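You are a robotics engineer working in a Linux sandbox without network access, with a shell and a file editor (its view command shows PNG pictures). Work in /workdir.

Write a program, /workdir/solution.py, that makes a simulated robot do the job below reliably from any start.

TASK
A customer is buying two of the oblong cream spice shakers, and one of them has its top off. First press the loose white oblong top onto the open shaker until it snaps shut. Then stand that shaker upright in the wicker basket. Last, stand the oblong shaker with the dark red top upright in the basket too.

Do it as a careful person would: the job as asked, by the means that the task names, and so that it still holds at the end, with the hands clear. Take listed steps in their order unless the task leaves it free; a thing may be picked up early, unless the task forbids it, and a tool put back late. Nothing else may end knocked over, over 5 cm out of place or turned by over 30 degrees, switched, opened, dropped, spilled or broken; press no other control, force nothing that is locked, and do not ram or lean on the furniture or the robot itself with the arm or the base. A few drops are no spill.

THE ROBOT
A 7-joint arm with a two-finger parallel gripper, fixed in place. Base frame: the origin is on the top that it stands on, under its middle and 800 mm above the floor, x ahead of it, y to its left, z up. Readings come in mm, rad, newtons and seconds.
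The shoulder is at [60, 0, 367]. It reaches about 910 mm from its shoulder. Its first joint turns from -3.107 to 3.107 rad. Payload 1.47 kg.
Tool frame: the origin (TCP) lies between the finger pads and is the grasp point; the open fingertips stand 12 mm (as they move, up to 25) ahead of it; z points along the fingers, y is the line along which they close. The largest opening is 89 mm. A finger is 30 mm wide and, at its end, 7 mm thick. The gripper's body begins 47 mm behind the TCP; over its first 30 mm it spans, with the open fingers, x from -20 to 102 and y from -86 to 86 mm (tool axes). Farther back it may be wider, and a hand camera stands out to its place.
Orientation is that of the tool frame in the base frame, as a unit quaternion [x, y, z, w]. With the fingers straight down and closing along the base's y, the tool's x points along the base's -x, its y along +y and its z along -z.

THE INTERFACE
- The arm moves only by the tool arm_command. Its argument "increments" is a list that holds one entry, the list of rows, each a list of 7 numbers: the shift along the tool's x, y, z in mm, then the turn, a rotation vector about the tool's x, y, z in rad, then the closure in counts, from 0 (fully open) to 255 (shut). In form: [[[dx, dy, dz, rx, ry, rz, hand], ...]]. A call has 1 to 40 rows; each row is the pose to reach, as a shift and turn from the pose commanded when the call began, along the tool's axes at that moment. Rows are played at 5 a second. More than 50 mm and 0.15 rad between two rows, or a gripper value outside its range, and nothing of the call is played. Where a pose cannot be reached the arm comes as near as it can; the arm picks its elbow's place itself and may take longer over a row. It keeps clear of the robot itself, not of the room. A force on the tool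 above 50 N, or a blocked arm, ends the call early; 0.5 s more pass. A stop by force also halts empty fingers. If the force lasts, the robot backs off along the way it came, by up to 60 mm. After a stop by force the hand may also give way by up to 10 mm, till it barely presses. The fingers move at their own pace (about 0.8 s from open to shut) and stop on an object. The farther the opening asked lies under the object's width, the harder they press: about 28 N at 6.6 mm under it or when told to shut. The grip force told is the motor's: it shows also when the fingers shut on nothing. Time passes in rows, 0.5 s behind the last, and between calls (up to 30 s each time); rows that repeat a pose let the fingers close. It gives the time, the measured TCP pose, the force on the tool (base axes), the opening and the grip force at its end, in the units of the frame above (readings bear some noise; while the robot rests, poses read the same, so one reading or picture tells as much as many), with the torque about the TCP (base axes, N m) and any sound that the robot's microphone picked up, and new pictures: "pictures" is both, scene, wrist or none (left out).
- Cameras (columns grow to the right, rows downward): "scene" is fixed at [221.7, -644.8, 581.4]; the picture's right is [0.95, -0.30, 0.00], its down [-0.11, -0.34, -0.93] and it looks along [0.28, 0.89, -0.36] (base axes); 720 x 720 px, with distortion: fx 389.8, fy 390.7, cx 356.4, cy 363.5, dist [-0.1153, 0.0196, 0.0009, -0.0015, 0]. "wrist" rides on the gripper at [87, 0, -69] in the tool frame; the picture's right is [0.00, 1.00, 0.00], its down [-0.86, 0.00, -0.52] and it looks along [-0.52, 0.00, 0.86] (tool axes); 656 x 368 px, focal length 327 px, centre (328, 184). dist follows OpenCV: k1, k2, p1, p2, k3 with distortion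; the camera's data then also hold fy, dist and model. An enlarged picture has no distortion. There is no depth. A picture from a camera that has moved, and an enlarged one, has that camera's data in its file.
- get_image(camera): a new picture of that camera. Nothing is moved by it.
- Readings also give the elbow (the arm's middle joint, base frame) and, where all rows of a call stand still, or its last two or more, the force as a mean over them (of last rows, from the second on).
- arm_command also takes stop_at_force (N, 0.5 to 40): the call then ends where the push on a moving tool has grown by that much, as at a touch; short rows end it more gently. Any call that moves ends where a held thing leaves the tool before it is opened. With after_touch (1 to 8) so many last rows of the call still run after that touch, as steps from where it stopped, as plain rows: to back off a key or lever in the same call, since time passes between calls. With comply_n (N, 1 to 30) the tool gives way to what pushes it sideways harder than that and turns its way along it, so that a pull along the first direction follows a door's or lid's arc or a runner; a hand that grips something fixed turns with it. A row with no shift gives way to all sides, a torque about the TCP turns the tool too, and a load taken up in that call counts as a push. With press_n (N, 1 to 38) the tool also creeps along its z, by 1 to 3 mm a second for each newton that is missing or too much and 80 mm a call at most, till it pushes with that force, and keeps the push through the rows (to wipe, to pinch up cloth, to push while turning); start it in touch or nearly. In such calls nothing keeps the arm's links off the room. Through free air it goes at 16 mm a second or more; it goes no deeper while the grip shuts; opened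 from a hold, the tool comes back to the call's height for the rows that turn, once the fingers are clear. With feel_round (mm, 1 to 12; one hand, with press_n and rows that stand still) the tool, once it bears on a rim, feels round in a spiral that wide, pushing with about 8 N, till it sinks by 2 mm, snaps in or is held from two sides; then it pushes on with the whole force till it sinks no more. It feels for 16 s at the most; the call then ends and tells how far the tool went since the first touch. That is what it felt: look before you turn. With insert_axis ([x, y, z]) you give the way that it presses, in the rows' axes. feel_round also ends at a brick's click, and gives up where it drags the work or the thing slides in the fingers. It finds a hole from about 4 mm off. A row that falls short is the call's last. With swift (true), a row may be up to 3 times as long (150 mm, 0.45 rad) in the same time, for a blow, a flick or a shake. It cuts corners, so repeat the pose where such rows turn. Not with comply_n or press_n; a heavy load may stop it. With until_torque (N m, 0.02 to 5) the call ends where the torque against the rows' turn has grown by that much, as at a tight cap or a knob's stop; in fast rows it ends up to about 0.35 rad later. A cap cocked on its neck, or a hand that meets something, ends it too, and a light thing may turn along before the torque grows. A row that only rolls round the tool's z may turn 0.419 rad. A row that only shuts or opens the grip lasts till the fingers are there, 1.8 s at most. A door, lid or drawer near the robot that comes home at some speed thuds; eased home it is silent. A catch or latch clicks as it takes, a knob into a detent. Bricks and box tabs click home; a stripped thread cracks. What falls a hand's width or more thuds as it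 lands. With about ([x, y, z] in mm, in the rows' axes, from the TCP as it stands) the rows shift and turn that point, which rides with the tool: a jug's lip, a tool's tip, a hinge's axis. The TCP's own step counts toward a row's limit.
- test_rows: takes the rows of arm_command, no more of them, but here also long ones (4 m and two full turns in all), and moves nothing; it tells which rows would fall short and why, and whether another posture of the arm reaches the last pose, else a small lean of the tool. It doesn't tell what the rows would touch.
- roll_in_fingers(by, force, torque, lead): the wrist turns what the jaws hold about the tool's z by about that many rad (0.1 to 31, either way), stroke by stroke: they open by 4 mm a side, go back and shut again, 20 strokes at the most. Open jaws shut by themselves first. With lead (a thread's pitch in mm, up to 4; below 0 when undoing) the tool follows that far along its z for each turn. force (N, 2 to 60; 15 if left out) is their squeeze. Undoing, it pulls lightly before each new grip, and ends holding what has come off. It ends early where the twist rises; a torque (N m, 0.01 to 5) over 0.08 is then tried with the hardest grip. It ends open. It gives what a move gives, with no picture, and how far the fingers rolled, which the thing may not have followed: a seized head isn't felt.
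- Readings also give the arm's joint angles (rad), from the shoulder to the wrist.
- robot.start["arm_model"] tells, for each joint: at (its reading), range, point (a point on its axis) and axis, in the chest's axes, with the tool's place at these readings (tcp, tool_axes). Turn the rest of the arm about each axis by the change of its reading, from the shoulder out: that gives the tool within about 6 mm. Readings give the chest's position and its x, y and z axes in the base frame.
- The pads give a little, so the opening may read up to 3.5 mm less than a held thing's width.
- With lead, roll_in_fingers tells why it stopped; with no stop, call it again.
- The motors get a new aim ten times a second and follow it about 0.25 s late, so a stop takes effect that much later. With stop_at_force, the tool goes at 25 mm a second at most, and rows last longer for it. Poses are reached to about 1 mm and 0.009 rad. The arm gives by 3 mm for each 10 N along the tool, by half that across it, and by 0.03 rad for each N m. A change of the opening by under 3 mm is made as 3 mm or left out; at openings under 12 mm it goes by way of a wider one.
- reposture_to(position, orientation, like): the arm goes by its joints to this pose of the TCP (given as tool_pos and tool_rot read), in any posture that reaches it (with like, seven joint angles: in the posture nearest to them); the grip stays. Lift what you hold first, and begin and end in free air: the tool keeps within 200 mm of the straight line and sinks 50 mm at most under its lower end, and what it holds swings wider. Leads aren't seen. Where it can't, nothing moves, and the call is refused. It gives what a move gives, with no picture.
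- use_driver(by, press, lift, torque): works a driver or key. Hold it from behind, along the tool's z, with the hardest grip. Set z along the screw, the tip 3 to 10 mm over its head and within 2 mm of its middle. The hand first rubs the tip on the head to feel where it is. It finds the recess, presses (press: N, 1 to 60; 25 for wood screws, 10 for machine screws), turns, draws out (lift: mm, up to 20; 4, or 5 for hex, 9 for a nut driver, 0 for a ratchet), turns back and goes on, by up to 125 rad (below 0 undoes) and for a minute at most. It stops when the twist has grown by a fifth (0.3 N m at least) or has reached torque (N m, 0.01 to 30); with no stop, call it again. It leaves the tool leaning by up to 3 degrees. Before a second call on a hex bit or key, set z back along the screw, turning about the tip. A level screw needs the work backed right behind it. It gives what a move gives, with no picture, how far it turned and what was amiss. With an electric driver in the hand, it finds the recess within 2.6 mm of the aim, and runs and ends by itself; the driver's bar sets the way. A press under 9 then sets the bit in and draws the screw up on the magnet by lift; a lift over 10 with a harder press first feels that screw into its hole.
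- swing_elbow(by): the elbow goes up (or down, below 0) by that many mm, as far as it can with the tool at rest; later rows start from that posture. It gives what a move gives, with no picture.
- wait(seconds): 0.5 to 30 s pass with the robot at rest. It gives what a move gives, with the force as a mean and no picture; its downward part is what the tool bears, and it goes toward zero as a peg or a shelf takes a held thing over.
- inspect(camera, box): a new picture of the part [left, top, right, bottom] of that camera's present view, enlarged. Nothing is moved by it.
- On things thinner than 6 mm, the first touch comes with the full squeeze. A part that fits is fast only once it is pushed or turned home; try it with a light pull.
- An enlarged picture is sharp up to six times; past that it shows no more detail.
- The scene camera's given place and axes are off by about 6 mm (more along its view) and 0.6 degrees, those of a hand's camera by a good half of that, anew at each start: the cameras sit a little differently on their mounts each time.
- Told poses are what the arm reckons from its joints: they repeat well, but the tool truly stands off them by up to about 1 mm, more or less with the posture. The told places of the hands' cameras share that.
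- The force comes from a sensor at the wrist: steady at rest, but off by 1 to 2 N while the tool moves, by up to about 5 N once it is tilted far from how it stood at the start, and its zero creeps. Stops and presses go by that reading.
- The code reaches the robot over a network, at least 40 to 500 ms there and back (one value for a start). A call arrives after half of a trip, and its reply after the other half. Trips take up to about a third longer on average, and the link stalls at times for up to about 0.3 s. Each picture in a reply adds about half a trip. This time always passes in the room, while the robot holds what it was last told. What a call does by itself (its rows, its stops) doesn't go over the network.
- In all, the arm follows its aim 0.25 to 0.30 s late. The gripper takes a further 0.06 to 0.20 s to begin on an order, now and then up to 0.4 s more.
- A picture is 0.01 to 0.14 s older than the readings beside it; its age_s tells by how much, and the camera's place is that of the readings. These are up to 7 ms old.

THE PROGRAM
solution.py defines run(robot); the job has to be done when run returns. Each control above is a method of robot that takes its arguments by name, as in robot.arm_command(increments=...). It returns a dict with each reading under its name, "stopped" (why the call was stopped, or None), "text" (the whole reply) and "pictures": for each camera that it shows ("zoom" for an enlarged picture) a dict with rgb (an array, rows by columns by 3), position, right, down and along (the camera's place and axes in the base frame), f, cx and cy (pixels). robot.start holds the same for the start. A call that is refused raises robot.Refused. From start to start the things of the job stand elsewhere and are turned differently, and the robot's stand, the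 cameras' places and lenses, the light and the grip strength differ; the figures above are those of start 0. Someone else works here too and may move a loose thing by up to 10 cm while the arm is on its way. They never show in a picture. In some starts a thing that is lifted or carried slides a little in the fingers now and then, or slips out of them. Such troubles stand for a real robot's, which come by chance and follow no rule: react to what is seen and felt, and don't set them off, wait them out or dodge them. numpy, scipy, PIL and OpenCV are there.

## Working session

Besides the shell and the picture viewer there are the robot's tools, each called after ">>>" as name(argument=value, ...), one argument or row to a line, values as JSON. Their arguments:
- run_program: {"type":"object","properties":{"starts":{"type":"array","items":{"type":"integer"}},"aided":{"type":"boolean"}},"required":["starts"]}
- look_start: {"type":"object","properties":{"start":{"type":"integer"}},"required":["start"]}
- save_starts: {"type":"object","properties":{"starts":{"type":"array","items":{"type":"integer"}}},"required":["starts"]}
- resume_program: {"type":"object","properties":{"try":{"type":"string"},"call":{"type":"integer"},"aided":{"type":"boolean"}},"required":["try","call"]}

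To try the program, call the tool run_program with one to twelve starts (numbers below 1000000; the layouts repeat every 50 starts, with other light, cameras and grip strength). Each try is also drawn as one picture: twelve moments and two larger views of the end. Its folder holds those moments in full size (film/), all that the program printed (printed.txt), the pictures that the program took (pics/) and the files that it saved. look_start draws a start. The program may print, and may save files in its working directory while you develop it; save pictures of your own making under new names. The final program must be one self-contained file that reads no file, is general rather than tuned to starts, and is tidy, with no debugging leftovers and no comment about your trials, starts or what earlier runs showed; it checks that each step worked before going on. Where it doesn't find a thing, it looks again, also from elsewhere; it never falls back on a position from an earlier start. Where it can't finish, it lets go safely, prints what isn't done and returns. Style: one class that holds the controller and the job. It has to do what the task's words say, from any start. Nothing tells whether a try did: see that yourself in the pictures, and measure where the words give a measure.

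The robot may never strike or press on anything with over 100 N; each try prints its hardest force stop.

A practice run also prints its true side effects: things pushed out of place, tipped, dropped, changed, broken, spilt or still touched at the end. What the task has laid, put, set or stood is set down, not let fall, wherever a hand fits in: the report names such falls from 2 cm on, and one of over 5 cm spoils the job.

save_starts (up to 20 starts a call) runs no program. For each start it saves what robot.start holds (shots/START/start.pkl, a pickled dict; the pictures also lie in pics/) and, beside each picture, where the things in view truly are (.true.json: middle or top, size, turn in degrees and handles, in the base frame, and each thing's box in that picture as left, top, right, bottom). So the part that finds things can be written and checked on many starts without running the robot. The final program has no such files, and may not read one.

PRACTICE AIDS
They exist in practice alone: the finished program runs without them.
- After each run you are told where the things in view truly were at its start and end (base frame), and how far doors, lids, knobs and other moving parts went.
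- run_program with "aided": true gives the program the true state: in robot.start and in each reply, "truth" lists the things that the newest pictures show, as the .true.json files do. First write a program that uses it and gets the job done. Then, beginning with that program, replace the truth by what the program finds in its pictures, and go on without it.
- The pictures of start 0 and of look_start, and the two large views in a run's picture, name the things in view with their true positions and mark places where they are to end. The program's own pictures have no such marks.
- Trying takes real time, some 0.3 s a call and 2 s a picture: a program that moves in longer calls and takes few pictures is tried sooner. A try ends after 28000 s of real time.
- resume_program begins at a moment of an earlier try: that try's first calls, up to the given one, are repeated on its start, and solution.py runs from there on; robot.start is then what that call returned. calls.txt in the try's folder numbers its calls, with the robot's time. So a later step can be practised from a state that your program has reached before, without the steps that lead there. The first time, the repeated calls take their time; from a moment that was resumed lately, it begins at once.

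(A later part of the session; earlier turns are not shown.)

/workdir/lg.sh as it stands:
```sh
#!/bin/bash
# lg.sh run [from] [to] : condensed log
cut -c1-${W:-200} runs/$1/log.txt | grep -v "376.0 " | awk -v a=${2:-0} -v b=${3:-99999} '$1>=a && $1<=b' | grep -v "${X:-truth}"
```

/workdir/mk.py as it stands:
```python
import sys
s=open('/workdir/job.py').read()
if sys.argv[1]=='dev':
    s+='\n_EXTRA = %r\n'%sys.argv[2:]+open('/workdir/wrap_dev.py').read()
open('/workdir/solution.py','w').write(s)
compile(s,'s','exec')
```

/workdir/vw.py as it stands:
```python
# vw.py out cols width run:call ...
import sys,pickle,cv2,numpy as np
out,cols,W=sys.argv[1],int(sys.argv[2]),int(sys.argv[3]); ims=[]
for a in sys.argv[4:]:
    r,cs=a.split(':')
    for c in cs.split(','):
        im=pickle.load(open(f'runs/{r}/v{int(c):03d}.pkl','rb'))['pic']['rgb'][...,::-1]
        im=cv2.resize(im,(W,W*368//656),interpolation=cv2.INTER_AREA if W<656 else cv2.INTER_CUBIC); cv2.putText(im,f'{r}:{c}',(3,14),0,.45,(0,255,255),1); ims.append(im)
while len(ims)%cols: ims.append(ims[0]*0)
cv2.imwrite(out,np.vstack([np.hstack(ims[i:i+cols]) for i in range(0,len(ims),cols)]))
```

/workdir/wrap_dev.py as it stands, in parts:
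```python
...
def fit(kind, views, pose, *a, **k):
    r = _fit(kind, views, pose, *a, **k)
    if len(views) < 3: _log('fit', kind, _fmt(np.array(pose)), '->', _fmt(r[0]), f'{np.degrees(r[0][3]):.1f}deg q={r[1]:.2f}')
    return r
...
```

```bash
cd /workdir && sed -i "s/    if len(views) < 3: _log('fit'/    if len(views) < 3 and (not a or a[0] != (6, 4, 2.5)): _log('fit'/" wrap_dev.py && python3 mk.py dev; X=zzzz ./lg.sh 027_start105 0 190 | grep -E "things|locate|= pick|= choose_site|!! close|turn_top|survey|seat_top|\* .*(left|heard)" | cut -c1-170 | head -40; grep -A3 "locate top" runs/027_start105/log.txt | grep -E "fit|truth" | cut -c1-200
```

```text
   0    0.0 survey
  33   74.7  things {'basket': '[453.1 -12.6 0.00 -0.14]', 'red': '[270.2 20.1 0.00 1.57]', 'open': '[836.9 182.0 0.00 0.88]'} {shift=[-2.20 0.20 -3.70], turn=[0.00 -0.00
  33   74.7   locate top
  36  104.0   locate open
  49  127.5      = pick {kind=open, pose=[833.4 178.1 64.2 0.87 0.52], lean=0.52, width=39.20, room=40.00, opening=63.20, offset=[-27.9 -0.48 57.6], yaw=0, square=False, 
  49  127.5      = choose_site {place=[761.8 82.3 0.00], pose=[758.8 78.7 63.8 0.79 0.52], cost=2.64, enclosed=False} cpu 10.1
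  56  150.5     locate open
  69  171.6        = pick {kind=top, pose=[840.6 20.1 21.8 -0.00 0.35], lean=0.35, width=78, room=-3.24, opening=89.00, offset=[-7.8 0.09 20.7], yaw=1.57, square=False, c
  69  171.6        = choose_site {place=[753.8 -53.7 0.00], pose=[754.1 -53.6 22.2 0.00 0.35], cost=0.64, enclosed=False} cpu 1.1
  71  176.1           *   tcp [753.8, -53.4, 53.3] F [0.3, -0.2, -0.2] w 66.1 stopped in row 5: the held thing left the tool; the commanded pose is now the measured one
  71  176.1 !! close_shaker RuntimeError('the white top slipped out of the fingers')
  73  180.4 survey
 104  238.1  things {'basket': '[452.2 -13.1 0.00 -0.14]', 'red': '[269.7 19.9 0.00 1.57]', 'open': '[760.8 80.0 0.00 0.71]'} {shift=[-2.10 0.30 -3.60], turn=[0.00 -0.00 
 104  238.1   locate top
 107  266.8   locate open
 120  291.9        = pick {kind=top, pose=[770.6 -38.9 26.8 -1.55 0.17], lean=0.17, width=47.00, room=29.62, opening=71.00, offset=[-4.42 -0.19 26.2], yaw=0, square=False
 120  291.9        = choose_site {place=[699.6 -84.2 0.00], pose=[699.4 -84.0 26.6 4.71 0.17], cost=0.40, enclosed=False} cpu 1.0
 127  305.4       locate top
 144  335.9      = pick {kind=top, pose=[700.2 -84.6 24.6 -1.58 0.00], lean=0.00, width=47.00, room=37.55, opening=71.00, offset=[0.09 0.14 24.8], yaw=0, square=True, cos
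 144  335.9   seat_top
 171  383.0     *  {'press_n': 30, 'comply_n': 2} tcp [763.2, 79.0, 90.6] F [-1.2, -0.8, 28.6] w 0.0  heard: snap
 175  391.4   locate basket
 178  397.0   locate white
 189  417.1    = pick {kind=white, pose=[756.4 78.1 70.1 0.71 0.00], lean=0.00, width=47.00, room=33.86, opening=71.00, offset=[-0.12 0.39 70.0], yaw=0, square=True, cost
  36  104.0       truth SH=[836.0, 182.0, 30.0] 50.0deg; BK=[455.0, -14.0, 41.0] -9.0deg; TOP=[840.0, 20.0, 8.0] -90.0deg
  36  104.0     fit top [840.7 19.7 0.00 1.56] -> [840.6 20.1 0.00 1.57] 89.8deg q=0.99
 107  266.8       truth SH=[760.0, 80.0, 30.0] 41.0deg; BK=[455.0, -14.0, 41.0] -9.0deg; TOP=[770.0, -39.0, 8.0] -89.0deg
 107  266.8     fit top [770.3 -38.7 0.00 1.59] -> [770.6 -38.9 0.00 1.60] 91.4deg q=0.98
 130  311.8           truth SH=[760.0, 80.0, 30.0] 41.0deg; BK=[455.0, -14.0, 41.0] -9.0deg; TOP=[700.0, -84.0, 8.0] -90.0deg; RED=[270.0, 20.0, 59.0] -90.0deg
 130  311.8         fit top [699.6 -84.2 0.00 -1.57] -> [700.2 -84.6 0.00 -1.58] -90.5deg q=0.98
```

>>> run_program(
  starts=[103,104,106,107,108,109,110,111,112,113,114,115],
  aided=true,
)

```text
start 103: the program ran to its end; ended at 263 s after 155 calls; force stops 0; side effects: none; picture: runs/028_start103/film.png
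truly, at the start (base frame, mm): paprika-labeled shaker middle [758.0, 29.0, 30.0], turned 76.0 degrees; wicker basket middle [506.0, -42.0, 41.0], turned 21.0 degrees; pepper-labeled shaker middle [270.0, 20.0, 30.0], turned -90.0 degrees; pepper-labeled shaker flap middle [270.0, -4.0, 65.0], turned to -0.0 degrees (shut 0.0, open 120.0); pepper-labeled shaker top middle [270.0, 20.0, 59.0], turned -90.0 degrees
truly, at the end (base frame, mm): paprika-labeled shaker middle [543.0, -27.0, 37.0], turned -67.0 degrees; wicker basket middle [506.0, -42.0, 41.0], turned 21.0 degrees; pepper-labeled shaker middle [466.0, -59.0, 37.0], turned 113.0 degrees; pepper-labeled shaker flap middle [456.0, -37.0, 72.0], turned to -0.0 degrees (shut 0.0, open 120.0); pepper-labeled shaker top middle [466.0, -59.0, 66.0], turned 113.0 degrees; paprika-labeled shaker flap middle [536.0, -10.0, 72.0], turned to -0.0 degrees (shut 0.0, open 120.0); paprika-labeled shaker top middle [543.0, -27.0, 66.0], turned 113.0 degrees; coin middle [455.0, 160.0, 1.0], turned -20.0 degrees; coin middle [500.0, 160.0, 1.0], turned -90.0 degrees; scale power switch middle [598.0, 164.0, 22.0], slid to 0.0 (shut 0.0, open 8.0); sponge middle [360.0, 180.0, 16.0]; rubber stamp middle [460.0, 270.0, 39.0], turned 0.0 degrees; kitchen scale tare button middle [720.0, 164.0, 19.0], slid to -0.0 (shut 0.0, open 2.0); kitchen scale middle [665.0, 250.0, 9.0], turned 0.0 degrees; marker cap middle [449.0, 339.0, 10.0], turned 8.0 degrees
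truly, parts that move: pepper-labeled shaker flap turns from 0 (shut) to 120 (open) degrees: -0 at the start, -0 to -0 on the way, -0 at the end; scale power switch slides from 0 (shut) to 8 (open) mm: 0 at the start, 0 to 0 on the way, 0 at the end; spray bottle trigger turns from 0 (shut) to 20 (open) degrees: -0 at the start, -0 to -0 on the way, -0 at the end; paprika-labeled shaker flap turns from 0 (shut) to 120 (open) degrees: -0 at the start, -0 to -0 on the way, -0 at the end; salt-labeled shaker flap turns from 0 (shut) to 120 (open) degrees: -0 at the start, -0 to -0 on the way, -0 at the end; kitchen scale tare button slides from 0 (shut) to 2 (open) mm: -0 at the start, -0 to -0 on the way, -0 at the end; cash box key turns from 0 (shut) to 90 (open) degrees: 0 at the start, 0 to 0 on the way, 0 at the end; dial turns from 0 (shut) to 355 (open) degrees: 0 at the start, 0 to 0 on the way, 0 at the end
Done.
calls 155 time 262.7

start 104: the program ran to its end; ended at 268 s after 165 calls; force stops 0; side effects: none; picture: runs/028_start104/film.png
truly, at the start (base frame, mm): paprika-labeled shaker middle [803.0, -84.0, 30.0], turned 67.0 degrees; wicker basket middle [500.0, 0.0, 41.0], turned 0.0 degrees; pepper-labeled shaker middle [270.0, 20.0, 30.0], turned -90.0 degrees; spray bottle trigger middle [314.0, 386.0, 225.0], turned to -0.0 degrees (shut 0.0, open 20.0); spray bottle middle [320.0, 350.0, 135.0], turned -80.0 degrees; rubber stamp middle [460.0, 270.0, 39.0], turned 0.0 degrees; marker cap middle [449.0, 339.0, 10.0], turned 8.0 degrees; sponge middle [360.0, 180.0, 16.0]; marker pen middle [442.0, 390.0, 9.0], turned 8.0 degrees; coin middle [455.0, 160.0, 1.0], turned -20.0 degrees; coin middle [500.0, 160.0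, 1.0], turned -90.0 degrees; scale power switch middle [598.0, 164.0, 22.0], slid to 0.0 (shut 0.0, open 8.0); pepper-labeled shaker top middle [270.0, 20.0, 59.0], turned -90.0 degrees; ink pad middle [190.0, 310.0, 7.0], turned -90.0 degrees; kitchen scale middle [665.0, 250.0, 9.0], turned 0.0 degrees; cash box key middle [630.0, 457.0, 37.0], turned to 0.0 degrees (shut 0.0, open 90.0)
truly, at the end (base frame, mm): paprika-labeled shaker middle [539.0, 1.0, 37.0], turned -90.0 degrees; wicker basket middle [500.0, 0.0, 41.0], turned 0.0 degrees; pepper-labeled shaker middle [456.0, -2.0, 37.0], turned -90.0 degrees; pepper-labeled shaker flap middle [456.0, -25.0, 72.0], turned to -0.0 degrees (shut 0.0, open 120.0); pepper-labeled shaker top middle [456.0, -2.0, 66.0], turned -90.0 degrees; paprika-labeled shaker flap middle [539.0, 20.0, 72.0], turned to -0.0 degrees (shut 0.0, open 120.0); paprika-labeled shaker top middle [539.0, 1.0, 66.0], turned 91.0 degrees; coin middle [455.0, 160.0, 1.0], turned -20.0 degrees; coin middle [500.0, 160.0, 1.0], turned -90.0 degrees; sponge middle [360.0, 180.0, 16.0]; scale power switch middle [598.0, 164.0, 22.0], slid to 0.0 (shut 0.0, open 8.0); rubber stamp middle [460.0, 270.0, 39.0], turned 0.0 degrees; kitchen scale middle [665.0, 250.0, 9.0], turned 0.0 degrees; marker cap middle [449.0, 339.0, 10.0], turned 8.0 degrees; spray bottle middle [320.0, 350.0, 135.0], turned -80.0 degrees; spray bottle trigger middle [314.0, 386.0, 225.0], turned to -0.0 degrees (shut 0.0, open 20.0)
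truly, parts that move: spray bottle trigger turns from 0 (shut) to 20 (open) degrees: -0 at the start, -0 to -0 on the way, -0 at the end; scale power switch slides from 0 (shut) to 8 (open) mm: 0 at the start, 0 to 0 on the way, 0 at the end; cash box key turns from 0 (shut) to 90 (open) degrees: 0 at the start, 0 to 0 on the way, 0 at the end; pepper-labeled shaker flap turns from 0 (shut) to 120 (open) degrees: -0 at the start, -0 to -0 on the way, -0 at the end; paprika-labeled shaker flap turns from 0 (shut) to 120 (open) degrees: -0 at the start, -0 to -0 on the way, -0 at the end; salt-labeled shaker flap turns from 0 (shut) to 120 (open) degrees: -0 at the start, -0 to -0 on the way, -0 at the end; kitchen scale tare button slides from 0 (shut) to 2 (open) mm: -0 at the start, -0 to -0 on the way, -0 at the end; dial turns from 0 (shut) to 355 (open) degrees: 0 at the start, 0 to 0 on the way, 0 at the end
Done.
calls 165 time 268.3

start 106: the program ran to its end; ended at 335 s after 197 calls; force stops 0; side effects: none; picture: runs/028_start106/film.png
truly, at the start (base frame, mm): paprika-labeled shaker middle [798.0, 131.0, 30.0], turned -60.0 degrees; wicker basket middle [476.0, -31.0, 41.0], turned 179.0 degrees; pepper-labeled shaker middle [270.0, 20.0, 30.0], turned -90.0 degrees; pepper-labeled shaker flap middle [270.0, -4.0, 65.0], turned to -0.0 degrees (shut 0.0, open 120.0); pepper-labeled shaker top middle [270.0, 20.0, 59.0], turned -90.0 degrees
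truly, at the end (base frame, mm): paprika-labeled shaker middle [517.0, -32.0, 37.0], turned -95.0 degrees; wicker basket middle [476.0, -31.0, 41.0], turned 179.0 degrees; pepper-labeled shaker middle [434.0, -28.0, 37.0], turned 89.0 degrees; pepper-labeled shaker flap middle [435.0, -5.0, 72.0], turned to -0.0 degrees (shut 0.0, open 120.0); pepper-labeled shaker top middle [434.0, -28.0, 66.0], turned 89.0 degrees; paprika-labeled shaker flap middle [519.0, -13.0, 72.0], turned to -0.0 degrees (shut 0.0, open 120.0); paprika-labeled shaker top middle [517.0, -32.0, 66.0], turned 85.0 degrees; coin middle [455.0, 160.0, 1.0], turned -20.0 degrees; coin middle [500.0, 160.0, 1.0], turned -90.0 degrees; sponge middle [360.0, 180.0, 16.0]; rubber stamp middle [460.0, 270.0, 39.0], turned 0.0 degrees; kitchen scale tare button middle [720.0, 164.0, 19.0], slid to -0.0 (shut 0.0, open 2.0); kitchen scale middle [665.0, 250.0, 9.0], turned 0.0 degrees; spray bottle middle [320.0, 350.0, 135.0], turned -80.0 degrees; marker cap middle [449.0, 339.0, 10.0], turned 8.0 degrees; spray bottle trigger middle [314.0, 386.0, 225.0], turned to -0.0 degrees (shut 0.0, open 20.0)
truly, parts that move: pepper-labeled shaker flap turns from 0 (shut) to 120 (open) degrees: -0 at the start, -0 to -0 on the way, -0 at the end; scale power switch slides from 0 (shut) to 8 (open) mm: 0 at the start, 0 to 0 on the way, 0 at the end; spray bottle trigger turns from 0 (shut) to 20 (open) degrees: -0 at the start, -0 to -0 on the way, -0 at the end; paprika-labeled shaker flap turns from 0 (shut) to 120 (open) degrees: -0 at the start, -0 to -0 on the way, -0 at the end; salt-labeled shaker flap turns from 0 (shut) to 120 (open) degrees: -0 at the start, -0 to -0 on the way, -0 at the end; kitchen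 scale tare button slides from 0 (shut) to 2 (open) mm: -0 at the start, -0 to -0 on the way, -0 at the end; cash box key turns from 0 (shut) to 90 (open) degrees: 0 at the start, 0 to 0 on the way, 0 at the end; dial turns from 0 (shut) to 355 (open) degrees: 0 at the start, 0 to 0 on the way, 0 at the end
Done.
calls 197 time 334.9

start 107: the program ran to its end; ended at 324 s after 167 calls; force stops 0; side effects: none; picture: runs/028_start107/film.png
truly, at the start (base frame, mm): paprika-labeled shaker middle [907.0, -152.0, 30.0], turned -99.0 degrees; wicker basket middle [570.0, -195.0, 41.0], turned 101.0 degrees; pepper-labeled shaker middle [220.0, -130.0, 30.0], turned -90.0 degrees; rubber stamp middle [410.0, 120.0, 39.0], turned 0.0 degrees; spray bottle middle [270.0, 200.0, 135.0], turned -80.0 degrees; scale power switch middle [548.0, 14.0, 22.0], slid to 0.0 (shut 0.0, open 8.0); coin middle [450.0, 10.0, 1.0], turned -90.0 degrees; coin middle [405.0, 10.0, 1.0], turned -20.0 degrees; marker cap middle [399.0, 189.0, 10.0], turned 8.0 degrees; sponge middle [310.0, 30.0, 16.0]; kitchen scale middle [615.0, 100.0, 9.0], turned 0.0 degrees; marker pen middle [392.0, 240.0, 9.0], turned 8.0 degrees; kitchen scale tare button middle [670.0, 14.0, 19.0], slid to -0.0 (shut 0.0, open 2.0); cash box key middle [580.0, 307.0, 37.0], turned to 0.0 degrees (shut 0.0, open 90.0); pepper-labeled shaker top middle [220.0, -130.0, 59.0], turned -90.0 degrees; pepper-labeled shaker flap middle [220.0, -154.0, 65.0], turned to -0.0 degrees (shut 0.0, open 120.0)
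truly, at the end (base frame, mm): paprika-labeled shaker middle [578.0, -237.0, 37.0], turned -166.0 degrees; wicker basket middle [570.0, -195.0, 41.0], turned 101.0 degrees; pepper-labeled shaker middle [560.0, -156.0, 37.0], turned 12.0 degrees; pepper-labeled shaker top middle [560.0, -156.0, 66.0], turned 12.0 degrees; pepper-labeled shaker flap middle [583.0, -151.0, 72.0], turned to -0.0 degrees (shut 0.0, open 120.0); paprika-labeled shaker top middle [578.0, -237.0, 66.0], turned 14.0 degrees; paprika-labeled shaker flap middle [596.0, -232.0, 72.0], turned to -0.0 degrees (shut 0.0, open 120.0); scale power switch middle [548.0, 14.0, 22.0], slid to 0.0 (shut 0.0, open 8.0); coin middle [450.0, 10.0, 1.0], turned -90.0 degrees; coin middle [405.0, 10.0, 1.0], turned -20.0 degrees; kitchen scale tare button middle [670.0, 14.0, 19.0], slid to -0.0 (shut 0.0, open 2.0); kitchen scale middle [615.0, 100.0, 9.0], turned 0.0 degrees; sponge middle [310.0, 30.0, 16.0]; rubber stamp middle [410.0, 120.0, 39.0], turned 0.0 degrees; marker cap middle [399.0, 189.0, 10.0], turned 8.0 degrees; salt-labeled shaker flap middle [866.0, 20.0, 65.0], turned to -0.0 degrees (shut 0.0, open 120.0)
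truly, parts that move: scale power switch slides from 0 (shut) to 8 (open) mm: 0 at the start, 0 to 0 on the way, 0 at the end; kitchen scale tare button slides from 0 (shut) to 2 (open) mm: -0 at the start, -0 to -0 on the way, -0 at the end; cash box key turns from 0 (shut) to 90 (open) degrees: 0 at the start, 0 to 0 on the way, 0 at the end; pepper-labeled shaker flap turns from 0 (shut) to 120 (open) degrees: -0 at the start, -0 to -0 on the way, -0 at the end; paprika-labeled shaker flap turns from 0 (shut) to 120 (open) degrees: -0 at the start, -0 to -0 on the way, -0 at the end; salt-labeled shaker flap turns from 0 (shut) to 120 (open) degrees: -0 at the start, -0 to -0 on the way, -0 at the end; dial turns from 0 (shut) to 355 (open) degrees: 0 at the start, 0 to 0 on the way, 0 at the end; spray bottle trigger turns from 0 (shut) to 20 (open) degrees: -0 at the start, -0 to -0 on the way, -0 at the end
Done.
calls 167 time 324.3

start 108: the program ran to its end; ended at 416 s after 245 calls; force stops 0; side effects: none; picture: runs/028_start108/film.png
truly, at the start (base frame, mm): paprika-labeled shaker middle [672.0, -71.0, 30.0], turned -167.0 degrees; wicker basket middle [510.0, -51.0, 41.0], turned 89.0 degrees; pepper-labeled shaker middle [270.0, 20.0, 30.0], turned -90.0 degrees; spray bottle middle [320.0, 350.0, 135.0], turned -80.0 degrees; rubber stamp middle [460.0, 270.0, 39.0], turned 0.0 degrees; marker cap middle [449.0, 339.0, 10.0], turned 8.0 degrees; marker pen middle [442.0, 390.0, 9.0], turned 8.0 degrees; paper bag middle [250.0, 570.0, 98.0]; sponge middle [360.0, 180.0, 16.0]; coin middle [455.0, 160.0, 1.0], turned -20.0 degrees; cash box key middle [630.0, 457.0, 37.0], turned to 0.0 degrees (shut 0.0, open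 90.0); cash box lid middle [630.0, 547.0, 76.0], turned to -0.0 degrees (shut 0.0, open 105.0); coin middle [500.0, 160.0, 1.0], turned -90.0 degrees; ink pad middle [190.0, 310.0, 7.0], turned -90.0 degrees; price card middle [195.0, 435.0, 0.0], turned 0.0 degrees; scale power switch middle [598.0, 164.0, 22.0], slid to 0.0 (shut 0.0, open 8.0)
truly, at the end (base frame, mm): paprika-labeled shaker middle [508.0, -94.0, 37.0], turned 178.0 degrees; wicker basket middle [510.0, -51.0, 41.0], turned 89.0 degrees; pepper-labeled shaker middle [512.0, -10.0, 37.0], turned 179.0 degrees; pepper-labeled shaker flap middle [488.0, -10.0, 72.0], turned to -0.0 degrees (shut 0.0, open 120.0); pepper-labeled shaker top middle [512.0, -10.0, 66.0], turned 179.0 degrees; paprika-labeled shaker flap middle [526.0, -94.0, 72.0], turned to -0.0 degrees (shut 0.0, open 120.0); paprika-labeled shaker top middle [508.0, -94.0, 66.0], turned -1.0 degrees; coin middle [500.0, 160.0, 1.0], turned -90.0 degrees; coin middle [455.0, 160.0, 1.0], turned -20.0 degrees; scale power switch middle [598.0, 164.0, 22.0], slid to 0.0 (shut 0.0, open 8.0); sponge middle [360.0, 180.0, 16.0]; rubber stamp middle [460.0, 270.0, 39.0], turned 0.0 degrees; kitchen scale middle [665.0, 250.0, 9.0], turned 0.0 degrees; marker cap middle [449.0, 339.0, 10.0], turned 8.0 degrees; spray bottle middle [320.0, 350.0, 135.0], turned -80.0 degrees
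truly, parts that move: cash box key turns from 0 (shut) to 90 (open) degrees: 0 at the start, 0 to 0 on the way, 0 at the end; cash box lid turns from 0 (shut) to 105 (open) degrees: -0 at the start, -0 to -0 on the way, -0 at the end; scale power switch slides from 0 (shut) to 8 (open) mm: 0 at the start, 0 to 0 on the way, 0 at the end; pepper-labeled shaker flap turns from 0 (shut) to 120 (open) degrees: -0 at the start, -0 to -0 on the way, -0 at the end; paprika-labeled shaker flap turns from 0 (shut) to 120 (open) degrees: -0 at the start, -0 to 0.1 on the way, -0 at the end; salt-labeled shaker flap turns from 0 (shut) to 120 (open) degrees: -0 at the start, -0 to -0 on the way, -0 at the end; kitchen scale tare button slides from 0 (shut) to 2 (open) mm: -0 at the start, -0 to -0 on the way, -0 at the end; dial turns from 0 (shut) to 355 (open) degrees: 0 at the start, 0 to 0 on the way, 0 at the end
Trouble: the white top slipped out of the fingers
Trouble: the white top slipped out of the fingers
Done.
calls 245 time 416.3

start 109: the program ran to its end; ended at 376 s after 213 calls; force stops 0; side effects: none; picture: runs/028_start109/film.png
truly, at the start (base frame, mm): paprika-labeled shaker middle [770.0, -130.0, 30.0], turned -165.0 degrees; wicker basket middle [500.0, 0.0, 41.0], turned 0.0 degrees; pepper-labeled shaker middle [270.0, 20.0, 30.0], turned -90.0 degrees; pepper-labeled shaker flap middle [270.0, -4.0, 65.0], turned to -0.0 degrees (shut 0.0, open 120.0); pepper-labeled shaker top middle [270.0, 20.0, 59.0], turned -90.0 degrees; coin middle [455.0, 160.0, 1.0], turned -20.0 degrees; sponge middle [360.0, 180.0, 16.0]
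truly, at the end (base frame, mm): paprika-labeled shaker middle [539.0, 1.0, 37.0], turned 90.0 degrees; wicker basket middle [500.0, 0.0, 41.0], turned 0.0 degrees; pepper-labeled shaker middle [457.0, 0.0, 37.0], turned 89.0 degrees; pepper-labeled shaker flap middle [457.0, 23.0, 72.0], turned to -0.0 degrees (shut 0.0, open 120.0); pepper-labeled shaker top middle [457.0, 0.0, 66.0], turned 89.0 degrees; paprika-labeled shaker flap middle [539.0, 20.0, 72.0], turned to -0.0 degrees (shut 0.0, open 120.0); paprika-labeled shaker top middle [539.0, 1.0, 66.0], turned 90.0 degrees; coin middle [455.0, 160.0, 1.0], turned -20.0 degrees; coin middle [500.0, 160.0, 1.0], turned -90.0 degrees; scale power switch middle [598.0, 164.0, 22.0], slid to 0.0 (shut 0.0, open 8.0); sponge middle [360.0, 180.0, 16.0]; rubber stamp middle [460.0, 270.0, 39.0], turned 0.0 degrees; kitchen scale tare button middle [720.0, 164.0, 19.0], slid to -0.0 (shut 0.0, open 2.0); kitchen scale middle [665.0, 250.0, 9.0], turned 0.0 degrees; marker cap middle [449.0, 339.0, 10.0], turned 8.0 degrees; spray bottle middle [320.0, 350.0, 135.0], turned -80.0 degrees
truly, parts that move: pepper-labeled shaker flap turns from 0 (shut) to 120 (open) degrees: -0 at the start, -0 to -0 on the way, -0 at the end; scale power switch slides from 0 (shut) to 8 (open) mm: 0 at the start, 0 to 0 on the way, 0 at the end; paprika-labeled shaker flap turns from 0 (shut) to 120 (open) degrees: -0 at the start, -0 to -0 on the way, -0 at the end; salt-labeled shaker flap turns from 0 (shut) to 120 (open) degrees: -0 at the start, -0 to -0 on the way, -0 at the end; kitchen scale tare button slides from 0 (shut) to 2 (open) mm: -0 at the start, -0 to -0 on the way, -0 at the end; cash box key turns from 0 (shut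) to 90 (open) degrees: 0 at the start, 0 to 0 on the way, 0 at the end; dial turns from 0 (shut) to 355 (open) degrees: 0 at the start, 0 to 0 on the way, 0 at the end; cash box lid turns from 0 (shut) to 105 (open) degrees: -0 at the start, -0 to -0 on the way, -0 at the end
Trouble: the white top slipped out of the fingers
Done.
calls 213 time 376.3

start 110: the program ran to its end; ended at 255 s after 147 calls; force stops 0; side effects: none; picture: runs/028_start110/film.png
truly, at the start (base frame, mm): paprika-labeled shaker middle [682.0, 27.0, 30.0], turned 58.0 degrees; wicker basket middle [461.0, -10.0, 41.0], turned 5.0 degrees; pepper-labeled shaker middle [270.0, 20.0, 30.0], turned -90.0 degrees; pepper-labeled shaker flap middle [270.0, -4.0, 65.0], turned to -0.0 degrees (shut 0.0, open 120.0); pepper-labeled shaker top middle [270.0, 20.0, 59.0], turned -90.0 degrees; sponge middle [360.0, 180.0, 16.0]; coin middle [455.0, 160.0, 1.0], turned -20.0 degrees; coin middle [500.0, 160.0, 1.0], turned -90.0 degrees; spray bottle trigger middle [314.0, 386.0, 225.0], turned to -0.0 degrees (shut 0.0, open 20.0)
truly, at the end (base frame, mm): paprika-labeled shaker middle [501.0, -2.0, 37.0], turned -81.0 degrees; wicker basket middle [461.0, -10.0, 41.0], turned 5.0 degrees; pepper-labeled shaker middle [417.0, -14.0, 37.0], turned 98.0 degrees; pepper-labeled shaker flap middle [414.0, 9.0, 72.0], turned to -0.0 degrees (shut 0.0, open 120.0); pepper-labeled shaker top middle [417.0, -14.0, 66.0], turned 98.0 degrees; paprika-labeled shaker flap middle [504.0, -21.0, 72.0], turned to -0.0 degrees (shut 0.0, open 120.0); paprika-labeled shaker top middle [501.0, -2.0, 66.0], turned -81.0 degrees; coin middle [455.0, 160.0, 1.0], turned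 -20.0 degrees; coin middle [500.0, 160.0, 1.0], turned -90.0 degrees; sponge middle [360.0, 180.0, 16.0]; scale power switch middle [598.0, 164.0, 22.0], slid to 0.0 (shut 0.0, open 8.0); rubber stamp middle [460.0, 270.0, 39.0], turned 0.0 degrees; kitchen scale tare button middle [720.0, 164.0, 19.0], slid to -0.0 (shut 0.0, open 2.0); kitchen scale middle [665.0, 250.0, 9.0], turned 0.0 degrees; spray bottle middle [320.0, 350.0, 135.0], turned -80.0 degrees; marker cap middle [449.0, 339.0, 10.0], turned 8.0 degrees
truly, parts that move: pepper-labeled shaker flap turns from 0 (shut) to 120 (open) degrees: -0 at the start, -0 to -0 on the way, -0 at the end; spray bottle trigger turns from 0 (shut) to 20 (open) degrees: -0 at the start, -0 to -0 on the way, -0 at the end; scale power switch slides from 0 (shut) to 8 (open) mm: 0 at the start, 0 to 0 on the way, 0 at the end; paprika-labeled shaker flap turns from 0 (shut) to 120 (open) degrees: -0 at the start, -0 to -0 on the way, -0 at the end; salt-labeled shaker flap turns from 0 (shut) to 120 (open) degrees: -0 at the start, -0 to -0 on the way, -0 at the end; kitchen scale tare button slides from 0 (shut) to 2 (open) mm: -0 at the start, -0 to -0 on the way, -0 at the end; cash box key turns from 0 (shut) to 90 (open) degrees: 0 at the start, 0 to 0 on the way, 0 at the end; dial turns from 0 (shut) to 355 (open) degrees: 0 at the start, 0 to 0 on the way, 0 at the end
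Done.
calls 147 time 255.1

start 111: the program ran to its end; ended at 396 s after 214 calls; force stops 0; side effects: none; picture: runs/028_start111/film.png
truly, at the start (base frame, mm): paprika-labeled shaker middle [823.0, -102.0, 30.0], turned -66.0 degrees; wicker basket middle [547.0, -36.0, 41.0], turned -99.0 degrees; pepper-labeled shaker middle [270.0, 20.0, 30.0], turned -90.0 degrees; pepper-labeled shaker flap middle [270.0, -4.0, 65.0], turned to -0.0 degrees (shut 0.0, open 120.0); pepper-labeled shaker top middle [270.0, 20.0, 59.0], turned -90.0 degrees; coin middle [455.0, 160.0, 1.0], turned -20.0 degrees; coin middle [500.0, 160.0, 1.0], turned -90.0 degrees
truly, at the end (base frame, mm): paprika-labeled shaker middle [541.0, -78.0, 37.0], turned -7.0 degrees; wicker basket middle [547.0, -36.0, 41.0], turned -99.0 degrees; pepper-labeled shaker middle [551.0, 5.0, 37.0], turned 172.0 degrees; pepper-labeled shaker flap middle [527.0, 9.0, 72.0], turned to -0.0 degrees (shut 0.0, open 120.0); pepper-labeled shaker top middle [551.0, 5.0, 66.0], turned 172.0 degrees; paprika-labeled shaker flap middle [522.0, -75.0, 72.0], turned to -0.0 degrees (shut 0.0, open 120.0); paprika-labeled shaker top middle [541.0, -78.0, 66.0], turned 172.0 degrees; scale power switch middle [598.0, 164.0, 22.0], slid to 0.0 (shut 0.0, open 8.0); coin middle [500.0, 160.0, 1.0], turned -90.0 degrees; coin middle [455.0, 160.0, 1.0], turned -20.0 degrees; sponge middle [360.0, 180.0, 16.0]; kitchen scale tare button middle [720.0, 164.0, 19.0], slid to -0.0 (shut 0.0, open 2.0); rubber stamp middle [460.0, 270.0, 39.0], turned 0.0 degrees; kitchen scale middle [665.0, 250.0, 9.0], turned 0.0 degrees; marker cap middle [449.0, 339.0, 10.0], turned 8.0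 degrees; spray bottle middle [320.0, 350.0, 135.0], turned -80.0 degrees
truly, parts that move: pepper-labeled shaker flap turns from 0 (shut) to 120 (open) degrees: -0 at the start, -0 to -0 on the way, -0 at the end; scale power switch slides from 0 (shut) to 8 (open) mm: 0 at the start, 0 to 0 on the way, 0 at the end; spray bottle trigger turns from 0 (shut) to 20 (open) degrees: -0 at the start, -0 to -0 on the way, -0 at the end; paprika-labeled shaker flap turns from 0 (shut) to 120 (open) degrees: -0 at the start, -0 to -0 on the way, -0 at the end; salt-labeled shaker flap turns from 0 (shut) to 120 (open) degrees: -0 at the start, -0 to -0 on the way, -0 at the end; kitchen scale tare button slides from 0 (shut) to 2 (open) mm: -0 at the start, -0 to -0 on the way, -0 at the end; cash box key turns from 0 (shut) to 90 (open) degrees: 0 at the start, 0 to 0 on the way, 0 at the end; dial turns from 0 (shut) to 355 (open) degrees: 0 at the start, 0 to 0 on the way, 0 at the end
Trouble: the white top slipped out of the fingers
Done.
calls 214 time 395.5

start 112: the program ran to its end; ended at 292 s after 178 calls; force stops 0; side effects: none; picture: runs/028_start112/film.png
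truly, at the start (base frame, mm): paprika-labeled shaker middle [858.0, -92.0, 30.0], turned 52.0 degrees; wicker basket middle [431.0, -34.0, 41.0], turned -95.0 degrees; pepper-labeled shaker middle [270.0, 20.0, 30.0], turned -90.0 degrees; pepper-labeled shaker flap middle [270.0, -4.0, 65.0], turned to -0.0 degrees (shut 0.0, open 120.0); pepper-labeled shaker top middle [270.0, 20.0, 59.0], turned -90.0 degrees
truly, at the end (base frame, mm): paprika-labeled shaker middle [424.0, -74.0, 37.0], turned -7.0 degrees; wicker basket middle [431.0, -34.0, 41.0], turned -95.0 degrees; pepper-labeled shaker middle [436.0, 8.0, 37.0], turned -7.0 degrees; pepper-labeled shaker flap middle [460.0, 5.0, 72.0], turned to -0.0 degrees (shut 0.0, open 120.0); pepper-labeled shaker top middle [436.0, 8.0, 66.0], turned -7.0 degrees; paprika-labeled shaker flap middle [405.0, -72.0, 72.0], turned to -0.0 degrees (shut 0.0, open 120.0); paprika-labeled shaker top middle [424.0, -74.0, 66.0], turned 173.0 degrees; coin middle [455.0, 160.0, 1.0], turned -20.0 degrees; coin middle [500.0, 160.0, 1.0], turned -90.0 degrees; sponge middle [360.0, 180.0, 16.0]; rubber stamp middle [460.0, 270.0, 39.0], turned 0.0 degrees; spray bottle middle [320.0, 350.0, 135.0], turned -80.0 degrees; kitchen scale middle [665.0, 250.0, 9.0], turned 0.0 degrees; ink pad middle [190.0, 310.0, 7.0], turned -90.0 degrees
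truly, parts that move: pepper-labeled shaker flap turns from 0 (shut) to 120 (open) degrees: -0 at the start, -0 to -0 on the way, -0 at the end; scale power switch slides from 0 (shut) to 8 (open) mm: 0 at the start, 0 to 0 on the way, 0 at the end; paprika-labeled shaker flap turns from 0 (shut) to 120 (open) degrees: -0 at the start, -0 to -0 on the way, -0 at the end; salt-labeled shaker flap turns from 0 (shut) to 120 (open) degrees: -0 at the start, -0 to -0 on the way, -0 at the end; kitchen scale tare button slides from 0 (shut) to 2 (open) mm: -0 at the start, -0 to -0 on the way, -0 at the end; cash box key turns from 0 (shut) to 90 (open) degrees: 0 at the start, 0 to 0 on the way, 0 at the end; dial turns from 0 (shut) to 355 (open) degrees: 0 at the start, 0 to 0 on the way, 0 at the end; cash box lid turns from 0 (shut) to 105 (open) degrees: -0 at the start, -0 to -0 on the way, -0 at the end
Done.
calls 178 time 292.3

start 113: the program ran to its end; ended at 328 s after 167 calls; force stops 0; side effects: none; picture: runs/028_start113/film.png
truly, at the start (base frame, mm): paprika-labeled shaker middle [803.0, 156.0, 30.0], turned -122.0 degrees; wicker basket middle [568.0, -7.0, 41.0], turned 9.0 degrees; pepper-labeled shaker middle [270.0, 20.0, 30.0], turned -90.0 degrees; pepper-labeled shaker flap middle [270.0, -4.0, 65.0], turned to -0.0 degrees (shut 0.0, open 120.0); pepper-labeled shaker top middle [270.0, 20.0, 59.0], turned -90.0 degrees
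truly, at the end (base frame, mm): paprika-labeled shaker middle [607.0, -2.0, 37.0], turned 98.0 degrees; wicker basket middle [568.0, -7.0, 41.0], turned 9.0 degrees; pepper-labeled shaker middle [524.0, -13.0, 37.0], turned 98.0 degrees; pepper-labeled shaker flap middle [521.0, 10.0, 72.0], turned to -0.0 degrees (shut 0.0, open 120.0); pepper-labeled shaker top middle [524.0, -13.0, 66.0], turned 98.0 degrees; paprika-labeled shaker flap middle [609.0, -21.0, 72.0], turned to -0.0 degrees (shut 0.0, open 120.0); paprika-labeled shaker top middle [607.0, -2.0, 66.0], turned -82.0 degrees; coin middle [500.0, 160.0, 1.0], turned -90.0 degrees; scale power switch middle [598.0, 164.0, 22.0], slid to 0.0 (shut 0.0, open 8.0); coin middle [455.0, 160.0, 1.0], turned -20.0 degrees; sponge middle [360.0, 180.0, 16.0]; kitchen scale tare button middle [720.0, 164.0, 19.0], slid to -0.0 (shut 0.0, open 2.0); rubber stamp middle [460.0, 270.0, 39.0], turned 0.0 degrees; kitchen scale middle [665.0, 250.0, 9.0], turned 0.0 degrees; marker cap middle [449.0, 339.0, 10.0], turned 8.0 degrees; spray bottle middle [320.0, 350.0, 135.0], turned -80.0 degrees
truly, parts that move: pepper-labeled shaker flap turns from 0 (shut) to 120 (open) degrees: -0 at the start, -0 to -0 on the way, -0 at the end; scale power switch slides from 0 (shut) to 8 (open) mm: 0 at the start, 0 to 0 on the way, 0 at the end; spray bottle trigger turns from 0 (shut) to 20 (open) degrees: -0 at the start, -0 to -0 on the way, -0 at the end; paprika-labeled shaker flap turns from 0 (shut) to 120 (open) degrees: -0 at the start, -0 to -0 on the way, -0 at the end; salt-labeled shaker flap turns from 0 (shut) to 120 (open) degrees: -0 at the start, -0 to -0 on the way, -0 at the end; kitchen scale tare button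 slides from 0 (shut) to 2 (open) mm: -0 at the start, -0 to -0 on the way, -0 at the end; cash box key turns from 0 (shut) to 90 (open) degrees: 0 at the start, 0 to 0 on the way, 0 at the end; dial turns from 0 (shut) to 355 (open) degrees: 0 at the start, 0 to 0 on the way, 0 at the end
Done.
calls 167 time 327.7

start 114: the program ran to its end; ended at 308 s after 178 calls; force stops 0; side effects: none; picture: runs/028_start114/film.png
truly, at the start (base frame, mm): paprika-labeled shaker middle [785.0, -119.0, 30.0], turned -70.0 degrees; wicker basket middle [500.0, 0.0, 41.0], turned 0.0 degrees; pepper-labeled shaker middle [270.0, 20.0, 30.0], turned -90.0 degrees
truly, at the end (base frame, mm): paprika-labeled shaker middle [541.0, -1.0, 37.0], turned 90.0 degrees; wicker basket middle [500.0, 0.0, 41.0], turned 0.0 degrees; pepper-labeled shaker middle [457.0, 0.0, 37.0], turned -91.0 degrees; pepper-labeled shaker flap middle [457.0, -24.0, 72.0], turned to -0.0 degrees (shut 0.0, open 120.0); pepper-labeled shaker top middle [457.0, 0.0, 66.0], turned -91.0 degrees; paprika-labeled shaker flap middle [540.0, -20.0, 72.0], turned to -0.0 degrees (shut 0.0, open 120.0); paprika-labeled shaker top middle [541.0, -1.0, 66.0], turned -90.0 degrees; coin middle [455.0, 160.0, 1.0], turned -20.0 degrees; coin middle [500.0, 160.0, 1.0], turned -90.0 degrees; sponge middle [360.0, 180.0, 16.0]; scale power switch middle [598.0, 164.0, 22.0], slid to 0.0 (shut 0.0, open 8.0); rubber stamp middle [460.0, 270.0, 39.0], turned 0.0 degrees; kitchen scale middle [665.0, 250.0, 9.0], turned 0.0 degrees; marker cap middle [449.0, 339.0, 10.0], turned 8.0 degrees; spray bottle middle [320.0, 350.0, 135.0], turned -80.0 degrees; spray bottle trigger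 middle [314.0, 386.0, 225.0], turned to -0.0 degrees (shut 0.0, open 20.0)
truly, parts that move: pepper-labeled shaker flap turns from 0 (shut) to 120 (open) degrees: -0 at the start, -0 to -0 on the way, -0 at the end; spray bottle trigger turns from 0 (shut) to 20 (open) degrees: -0 at the start, -0 to -0 on the way, -0 at the end; paprika-labeled shaker flap turns from 0 (shut) to 120 (open) degrees: -0 at the start, -0 to -0 on the way, -0 at the end; salt-labeled shaker flap turns from 0 (shut) to 120 (open) degrees: -0 at the start, -0 to -0 on the way, -0 at the end; kitchen scale tare button slides from 0 (shut) to 2 (open) mm: -0 at the start, -0 to -0 on the way, -0 at the end; scale power switch slides from 0 (shut) to 8 (open) mm: 0 at the start, 0 to 0 on the way, 0 at the end; cash box key turns from 0 (shut) to 90 (open) degrees: 0 at the start, 0 to 0 on the way, 0 at the end; dial turns from 0 (shut) to 355 (open) degrees: 0 at the start, 0 to 0 on the way, 0 at the end
Trouble: missed the open shaker
Done.
calls 178 time 307.9

start 115: the program ran to its end; ended at 303 s after 176 calls; force stops 0; side effects: none; picture: runs/028_start115/film.png
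truly, at the start (base frame, mm): paprika-labeled shaker middle [882.0, -112.0, 30.0], turned -171.0 degrees; wicker basket middle [449.0, -190.0, 41.0], turned 4.0 degrees; pepper-labeled shaker middle [220.0, -130.0, 30.0], turned -90.0 degrees; pepper-labeled shaker flap middle [220.0, -154.0, 65.0], turned to -0.0 degrees (shut 0.0, open 120.0); pepper-labeled shaker top middle [220.0, -130.0, 59.0], turned -90.0 degrees; coin middle [405.0, 10.0, 1.0], turned -20.0 degrees; sponge middle [310.0, 30.0, 16.0]
truly, at the end (base frame, mm): paprika-labeled shaker middle [489.0, -188.0, 37.0], turned 93.0 degrees; wicker basket middle [449.0, -190.0, 41.0], turned 4.0 degrees; pepper-labeled shaker middle [406.0, -193.0, 37.0], turned -86.0 degrees; pepper-labeled shaker flap middle [408.0, -217.0, 72.0], turned to -0.0 degrees (shut 0.0, open 120.0); pepper-labeled shaker top middle [406.0, -193.0, 66.0], turned -86.0 degrees; paprika-labeled shaker flap middle [490.0, -207.0, 72.0], turned to -0.0 degrees (shut 0.0, open 120.0); paprika-labeled shaker top middle [489.0, -188.0, 66.0], turned -86.0 degrees; coin middle [405.0, 10.0, 1.0], turned -20.0 degrees; coin middle [450.0, 10.0, 1.0], turned -90.0 degrees; scale power switch middle [548.0, 14.0, 22.0], slid to 0.0 (shut 0.0, open 8.0); sponge middle [310.0, 30.0, 16.0]; rubber stamp middle [410.0, 120.0, 39.0], turned 0.0 degrees; kitchen scale middle [615.0, 100.0, 9.0], turned 0.0 degrees; marker cap middle [399.0, 189.0, 10.0], turned 8.0 degrees; spray bottle middle [270.0, 200.0, 135.0], turned -80.0 degrees
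truly, parts that move: pepper-labeled shaker flap turns from 0 (shut) to 120 (open) degrees: -0 at the start, -0 to -0 on the way, -0 at the end; spray bottle trigger turns from 0 (shut) to 20 (open) degrees: -0 at the start, -0 to -0 on the way, -0 at the end; scale power switch slides from 0 (shut) to 8 (open) mm: 0 at the start, 0 to 0 on the way, 0 at the end; kitchen scale tare button slides from 0 (shut) to 2 (open) mm: -0 at the start, -0 to -0 on the way, -0 at the end; paprika-labeled shaker flap turns from 0 (shut) to 120 (open) degrees: -0 at the start, -0 to -0 on the way, -0 at the end; salt-labeled shaker flap turns from 0 (shut) to 120 (open) degrees: -0 at the start, -0 to -0 on the way, -0 at the end; dial turns from 0 (shut) to 355 (open) degrees: 0 at the start, 0 to 0 on the way, 0 at the end; cash box key turns from 0 (shut) to 90 (open) degrees: 0 at the start, 0 to 0 on the way, 0 at the end
Done.
calls 176 time 302.5
```

```bash
cd /workdir; python3 sm.py 028 24 | cut -c1-260; for s in 108 109 111; do echo == $s; X=zzzz ./lg.sh 028_start$s | grep -B3 -A0 "left the tool" | cut -c1-150; X=zzzz ./lg.sh 028_start$s | grep -A3 "locate top" | grep -o "TOP=[^;]*" | tr '\n' ' '; echo; done; ./lg.sh 028_start114 26 36 | cut -c1-150
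```

```text
028_start103 >top th0.28 th0.29 aim(q.99,.98) s-0.1 p+0.0 snap22 | lowq [(0.78, 'basket', '113'), (0.79, 'basket', '94'), (0.8, 'basket', '122')]
028_start104 >open >top th0.72 th0.92 aim(q.99,.96) s+0.3 p-0.2 snap14 | lowq [(0.77, 'basket', '109'), (0.77, 'basket', '138'), (0.78, 'basket', '132')]
028_start106 >open >top th0.18 th-0.03 aim(q.98,.51) s+7.1 aim(q.99,.40) s+7.1 aim(q.99,.44) s+7.2 aim(q.98,.45) s-0.6 p+0.0 snap22 UNW | lowq [(0.4, 'top', '90'), (0.44, 'top', '98'), (0.45, 'top', '109')]
028_start107 >open >top th-0.34 th-0.24 aim(q.99,.95) s+0.2 p+0.1 snap30 | lowq [(0.76, 'basket', '111'), (0.76, 'basket', '140'), (0.77, 'basket', '134')]
028_start108 >top th-0.24 th-0.10 thud STOP62 !62:the white top slipped out of t th0.06 STOP102 !102:the white top slipped out of t th0.12 aim(q.97,.98) s+6.7 aim(q.99,.80) s+0.7 p-0.1 snap22 UNW | lowq [(0.71, 'basket', '230'), (0.77, 'basket', '198'), (0.8, 
028_start109 >open >top th0.12 th0.11 thud STOP77 !77:the white top slipped out of t th0.55 aim(q.96,.98) s+0.5 p-0.4 snap30 | lowq [(0.78, 'basket', '173'), (0.79, 'basket', '150'), (0.8, 'basket', '209')]
028_start110 >top th0.78 th0.63 aim(q.99,.97) s+0.2 p-0.1 snap14 | lowq [(0.76, 'basket', '104'), (0.78, 'basket', '113'), (0.79, 'basket', '143')]
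028_start111 >open >top th0.22 th0.67 STOP86 !86:the white top slipped out of t th0.57 aim(q.99,.61) s+0.0 p-0.2 snap30 | lowq [(0.56, 'basket', '201'), (0.61, 'top', '128'), (0.72, 'basket', '169')]
028_start112 >open >top th0.18 th0.32 aim(q.99,.97) s+0.3 p-0.1 snap30 UNW | lowq [(0.77, 'basket', '129'), (0.83, 'basket', '144'), (0.83, 'basket', '174')]
028_start113 >open >top th0.40 th0.13 aim(q.97,.97) s+0.2 p+0.4 snap22 UNW | lowq [(0.75, 'basket', '123'), (0.75, 'basket', '138'), (0.76, 'basket', '108')]
028_start114 >open !33:missed the open shaker') >top th0.22 th0.36 aim(q.99,.60) s+0.1 p+0.2 snap22 | lowq [(0.13, 'open', '32'), (0.6, 'top', '93'), (0.76, 'basket', '135')]
028_start115 >open >top th0.36 th0.57 aim(q.99,.88) s-1.2 p-0.1 snap30 | lowq [(0.73, 'white', '124'), (0.74, 'basket', '130'), (0.77, 'white', '121')]
== 108
  61  103.5   seat_top
  61  103.5     aim_top
  61  103.5       travel [626.7 -80.8 161.1 0.22 0.00]
  62  105.6         *   tcp [756.0, 42.7, 161.3] F [0.1, -0.1, 0.6] w 34.8 stopped in row 6: the held thing left the tool; the commanded pose is now t
--
 101  178.5   seat_top
 101  178.5     aim_top
 101  178.5       travel [626.7 -80.8 162.1 0.22 0.00]
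 102  180.0         *   tcp [755.1, 40.6, 112.8] F [0.2, -0.4, -0.2] w 34.8 stopped in row 4: the held thing left the tool; the commanded pose is now 
TOP=[840.0, 20.0, 8.0] -90.0deg TOP=[758.0, 41.0, 8.0] -90.0deg TOP=[756.0, 41.0, 8.0] -83.0deg TOP=[762.0, 39.0, 8.0] -78.0deg 
== 109
  76  136.4   seat_top
  76  136.4     aim_top
  76  136.4       travel [712.1 -107.3 161.6 0.26 0.00]
  77  138.6         *   tcp [755.1, 40.1, 162.3] F [-0.3, 0.1, -0.2] w 34.8 stopped in row 6: the held thing left the tool; the commanded pose is now 
TOP=[840.0, 20.0, 8.0] -90.0deg TOP=[756.0, 40.0, 8.0] -91.0deg TOP=[750.0, 31.0, 8.0] -82.0deg 
== 111
  85  156.3   seat_top
  85  156.3     aim_top
  85  156.3       travel [734.2 -47.4 161.7 -1.05 0.00]
  86  158.4         *   tcp [757.7, 41.4, 143.0] F [-0.4, -0.4, 0.2] w 34.6 stopped in row 6: the held thing left the tool; the commanded pose is now 
TOP=[840.0, 20.0, 8.0] -90.0deg TOP=[757.0, 42.0, 8.0] -105.0deg TOP=[745.0, 44.0, 8.0] -102.0deg 
  26   48.3     fit open [785.1 -119.2 0.00 1.91] -> [785.1 -119.2 0.00 1.91] 109.6deg q=0.99
  26   48.3   shaker_may_stay
  26   48.3    = shaker_may_stay False 
  26   48.3   bring_near open
  26   48.3     pick open
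  26   48.3       travel [779.4 -103.3 135.2 -1.23 0.22]
  29   54.8       fit open [785.1 -119.2 0.00 1.91] -> [785.7 -119.1 0.00 1.92] 109.8deg q=0.97
  32   59.1       fit open [785.7 -119.1 0.00 1.92] -> [785.1 -120.4 0.00 2.02] 115.5deg q=0.13
  33   60.7     !! pick RuntimeError('missed the open shaker')
  33   60.7   !! bring_near RuntimeError('missed the open shaker')
  33   60.7 !! close_shaker RuntimeError('missed the open shaker')
  33   60.7 let_go
  35   63.7 survey
```

```bash
cd /workdir && X=zzzz ./lg.sh 028_start106 76 112 | grep -E "fit|truth|= aim|stop_at" | sed 's/BK=[^;]*;//; s/; RED.*//' | cut -c1-140; python3 vw.py /tmp/a.png 2 656 028_start106:$(./lg.sh 028_start106 76 112 | grep "fit top" | awk '{print $1}' | tail -2 | tr '\n' ',' | sed 's/,$//')
```

```text
  79  146.5         truth SH=[755.0, 81.0, 30.0] -64.0deg;  TOP=[736.0, 124.0, 144.0] 115.0deg
  79  146.5       fit open [754.7 80.9 0.00 2.01] -> [754.3 79.7 0.00 2.02] 115.5deg q=0.98
  79  146.5       fit top [736.5 122.5 136.6 -1.14] -> [736.6 121.3 136.6 -1.12] -64.4deg q=0.51
  79  146.5      = aim_top [754.3 80.7 76.6 -1.13 0.00] 
  86  155.2     *  {'stop_at_force': 3} tcp [754.6, 80.1, 83.7] F [0.2, 0.1, 0.5] w 47.2 stopped in row 7: the force on the tool changed by 
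  90  159.8         truth SH=[755.0, 81.0, 30.0] -64.0deg;  TOP=[734.0, 124.0, 145.0] 119.0deg tilt1
  90  159.8       fit open [754.3 79.7 0.00 2.02] -> [754.4 79.7 0.00 2.02] 115.7deg q=0.99
  90  159.8       fit top [734.4 123.4 136.6 -1.07] -> [733.6 122.6 136.6 -1.03] -58.9deg q=0.40
  90  159.8      = aim_top [755.4 79.6 76.6 -1.22 0.00] 
  94  165.6     *  {'stop_at_force': 3} tcp [756.4, 79.3, 83.7] F [0.0, -0.1, 0.6] w 47.2 stopped in row 6: the force on the tool changed by
  98  170.3         truth SH=[755.0, 81.0, 30.0] -64.0deg;  TOP=[735.0, 123.0, 146.0] 120.0deg
  98  170.3       fit open [754.4 79.7 0.00 2.02] -> [754.6 79.7 0.00 2.02] 115.6deg q=0.99
  98  170.3       fit top [735.4 122.0 137.2 -1.06] -> [734.7 120.9 137.2 -1.03] -58.9deg q=0.44
  98  170.3      = aim_top [755.6 80.3 76.6 -1.21 0.00] 
 105  178.7     *  {'stop_at_force': 3} tcp [756.5, 80.3, 83.8] F [-0.1, -0.3, 0.8] w 47.2 stopped in row 6: the force on the tool changed b
 109  183.2         truth SH=[755.0, 82.0, 30.0] -64.0deg;  TOP=[735.0, 123.0, 145.0] 119.0deg
 109  183.2       fit open [754.6 79.7 0.00 2.02] -> [755.3 79.9 0.00 2.02] 115.7deg q=0.98
 109  183.2       fit top [735.4 122.0 136.8 -1.07] -> [735.1 121.0 136.8 -1.04] -59.6deg q=0.45
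 109  183.2      = aim_top [755.9 80.4 76.6 -1.21 0.00] 
```

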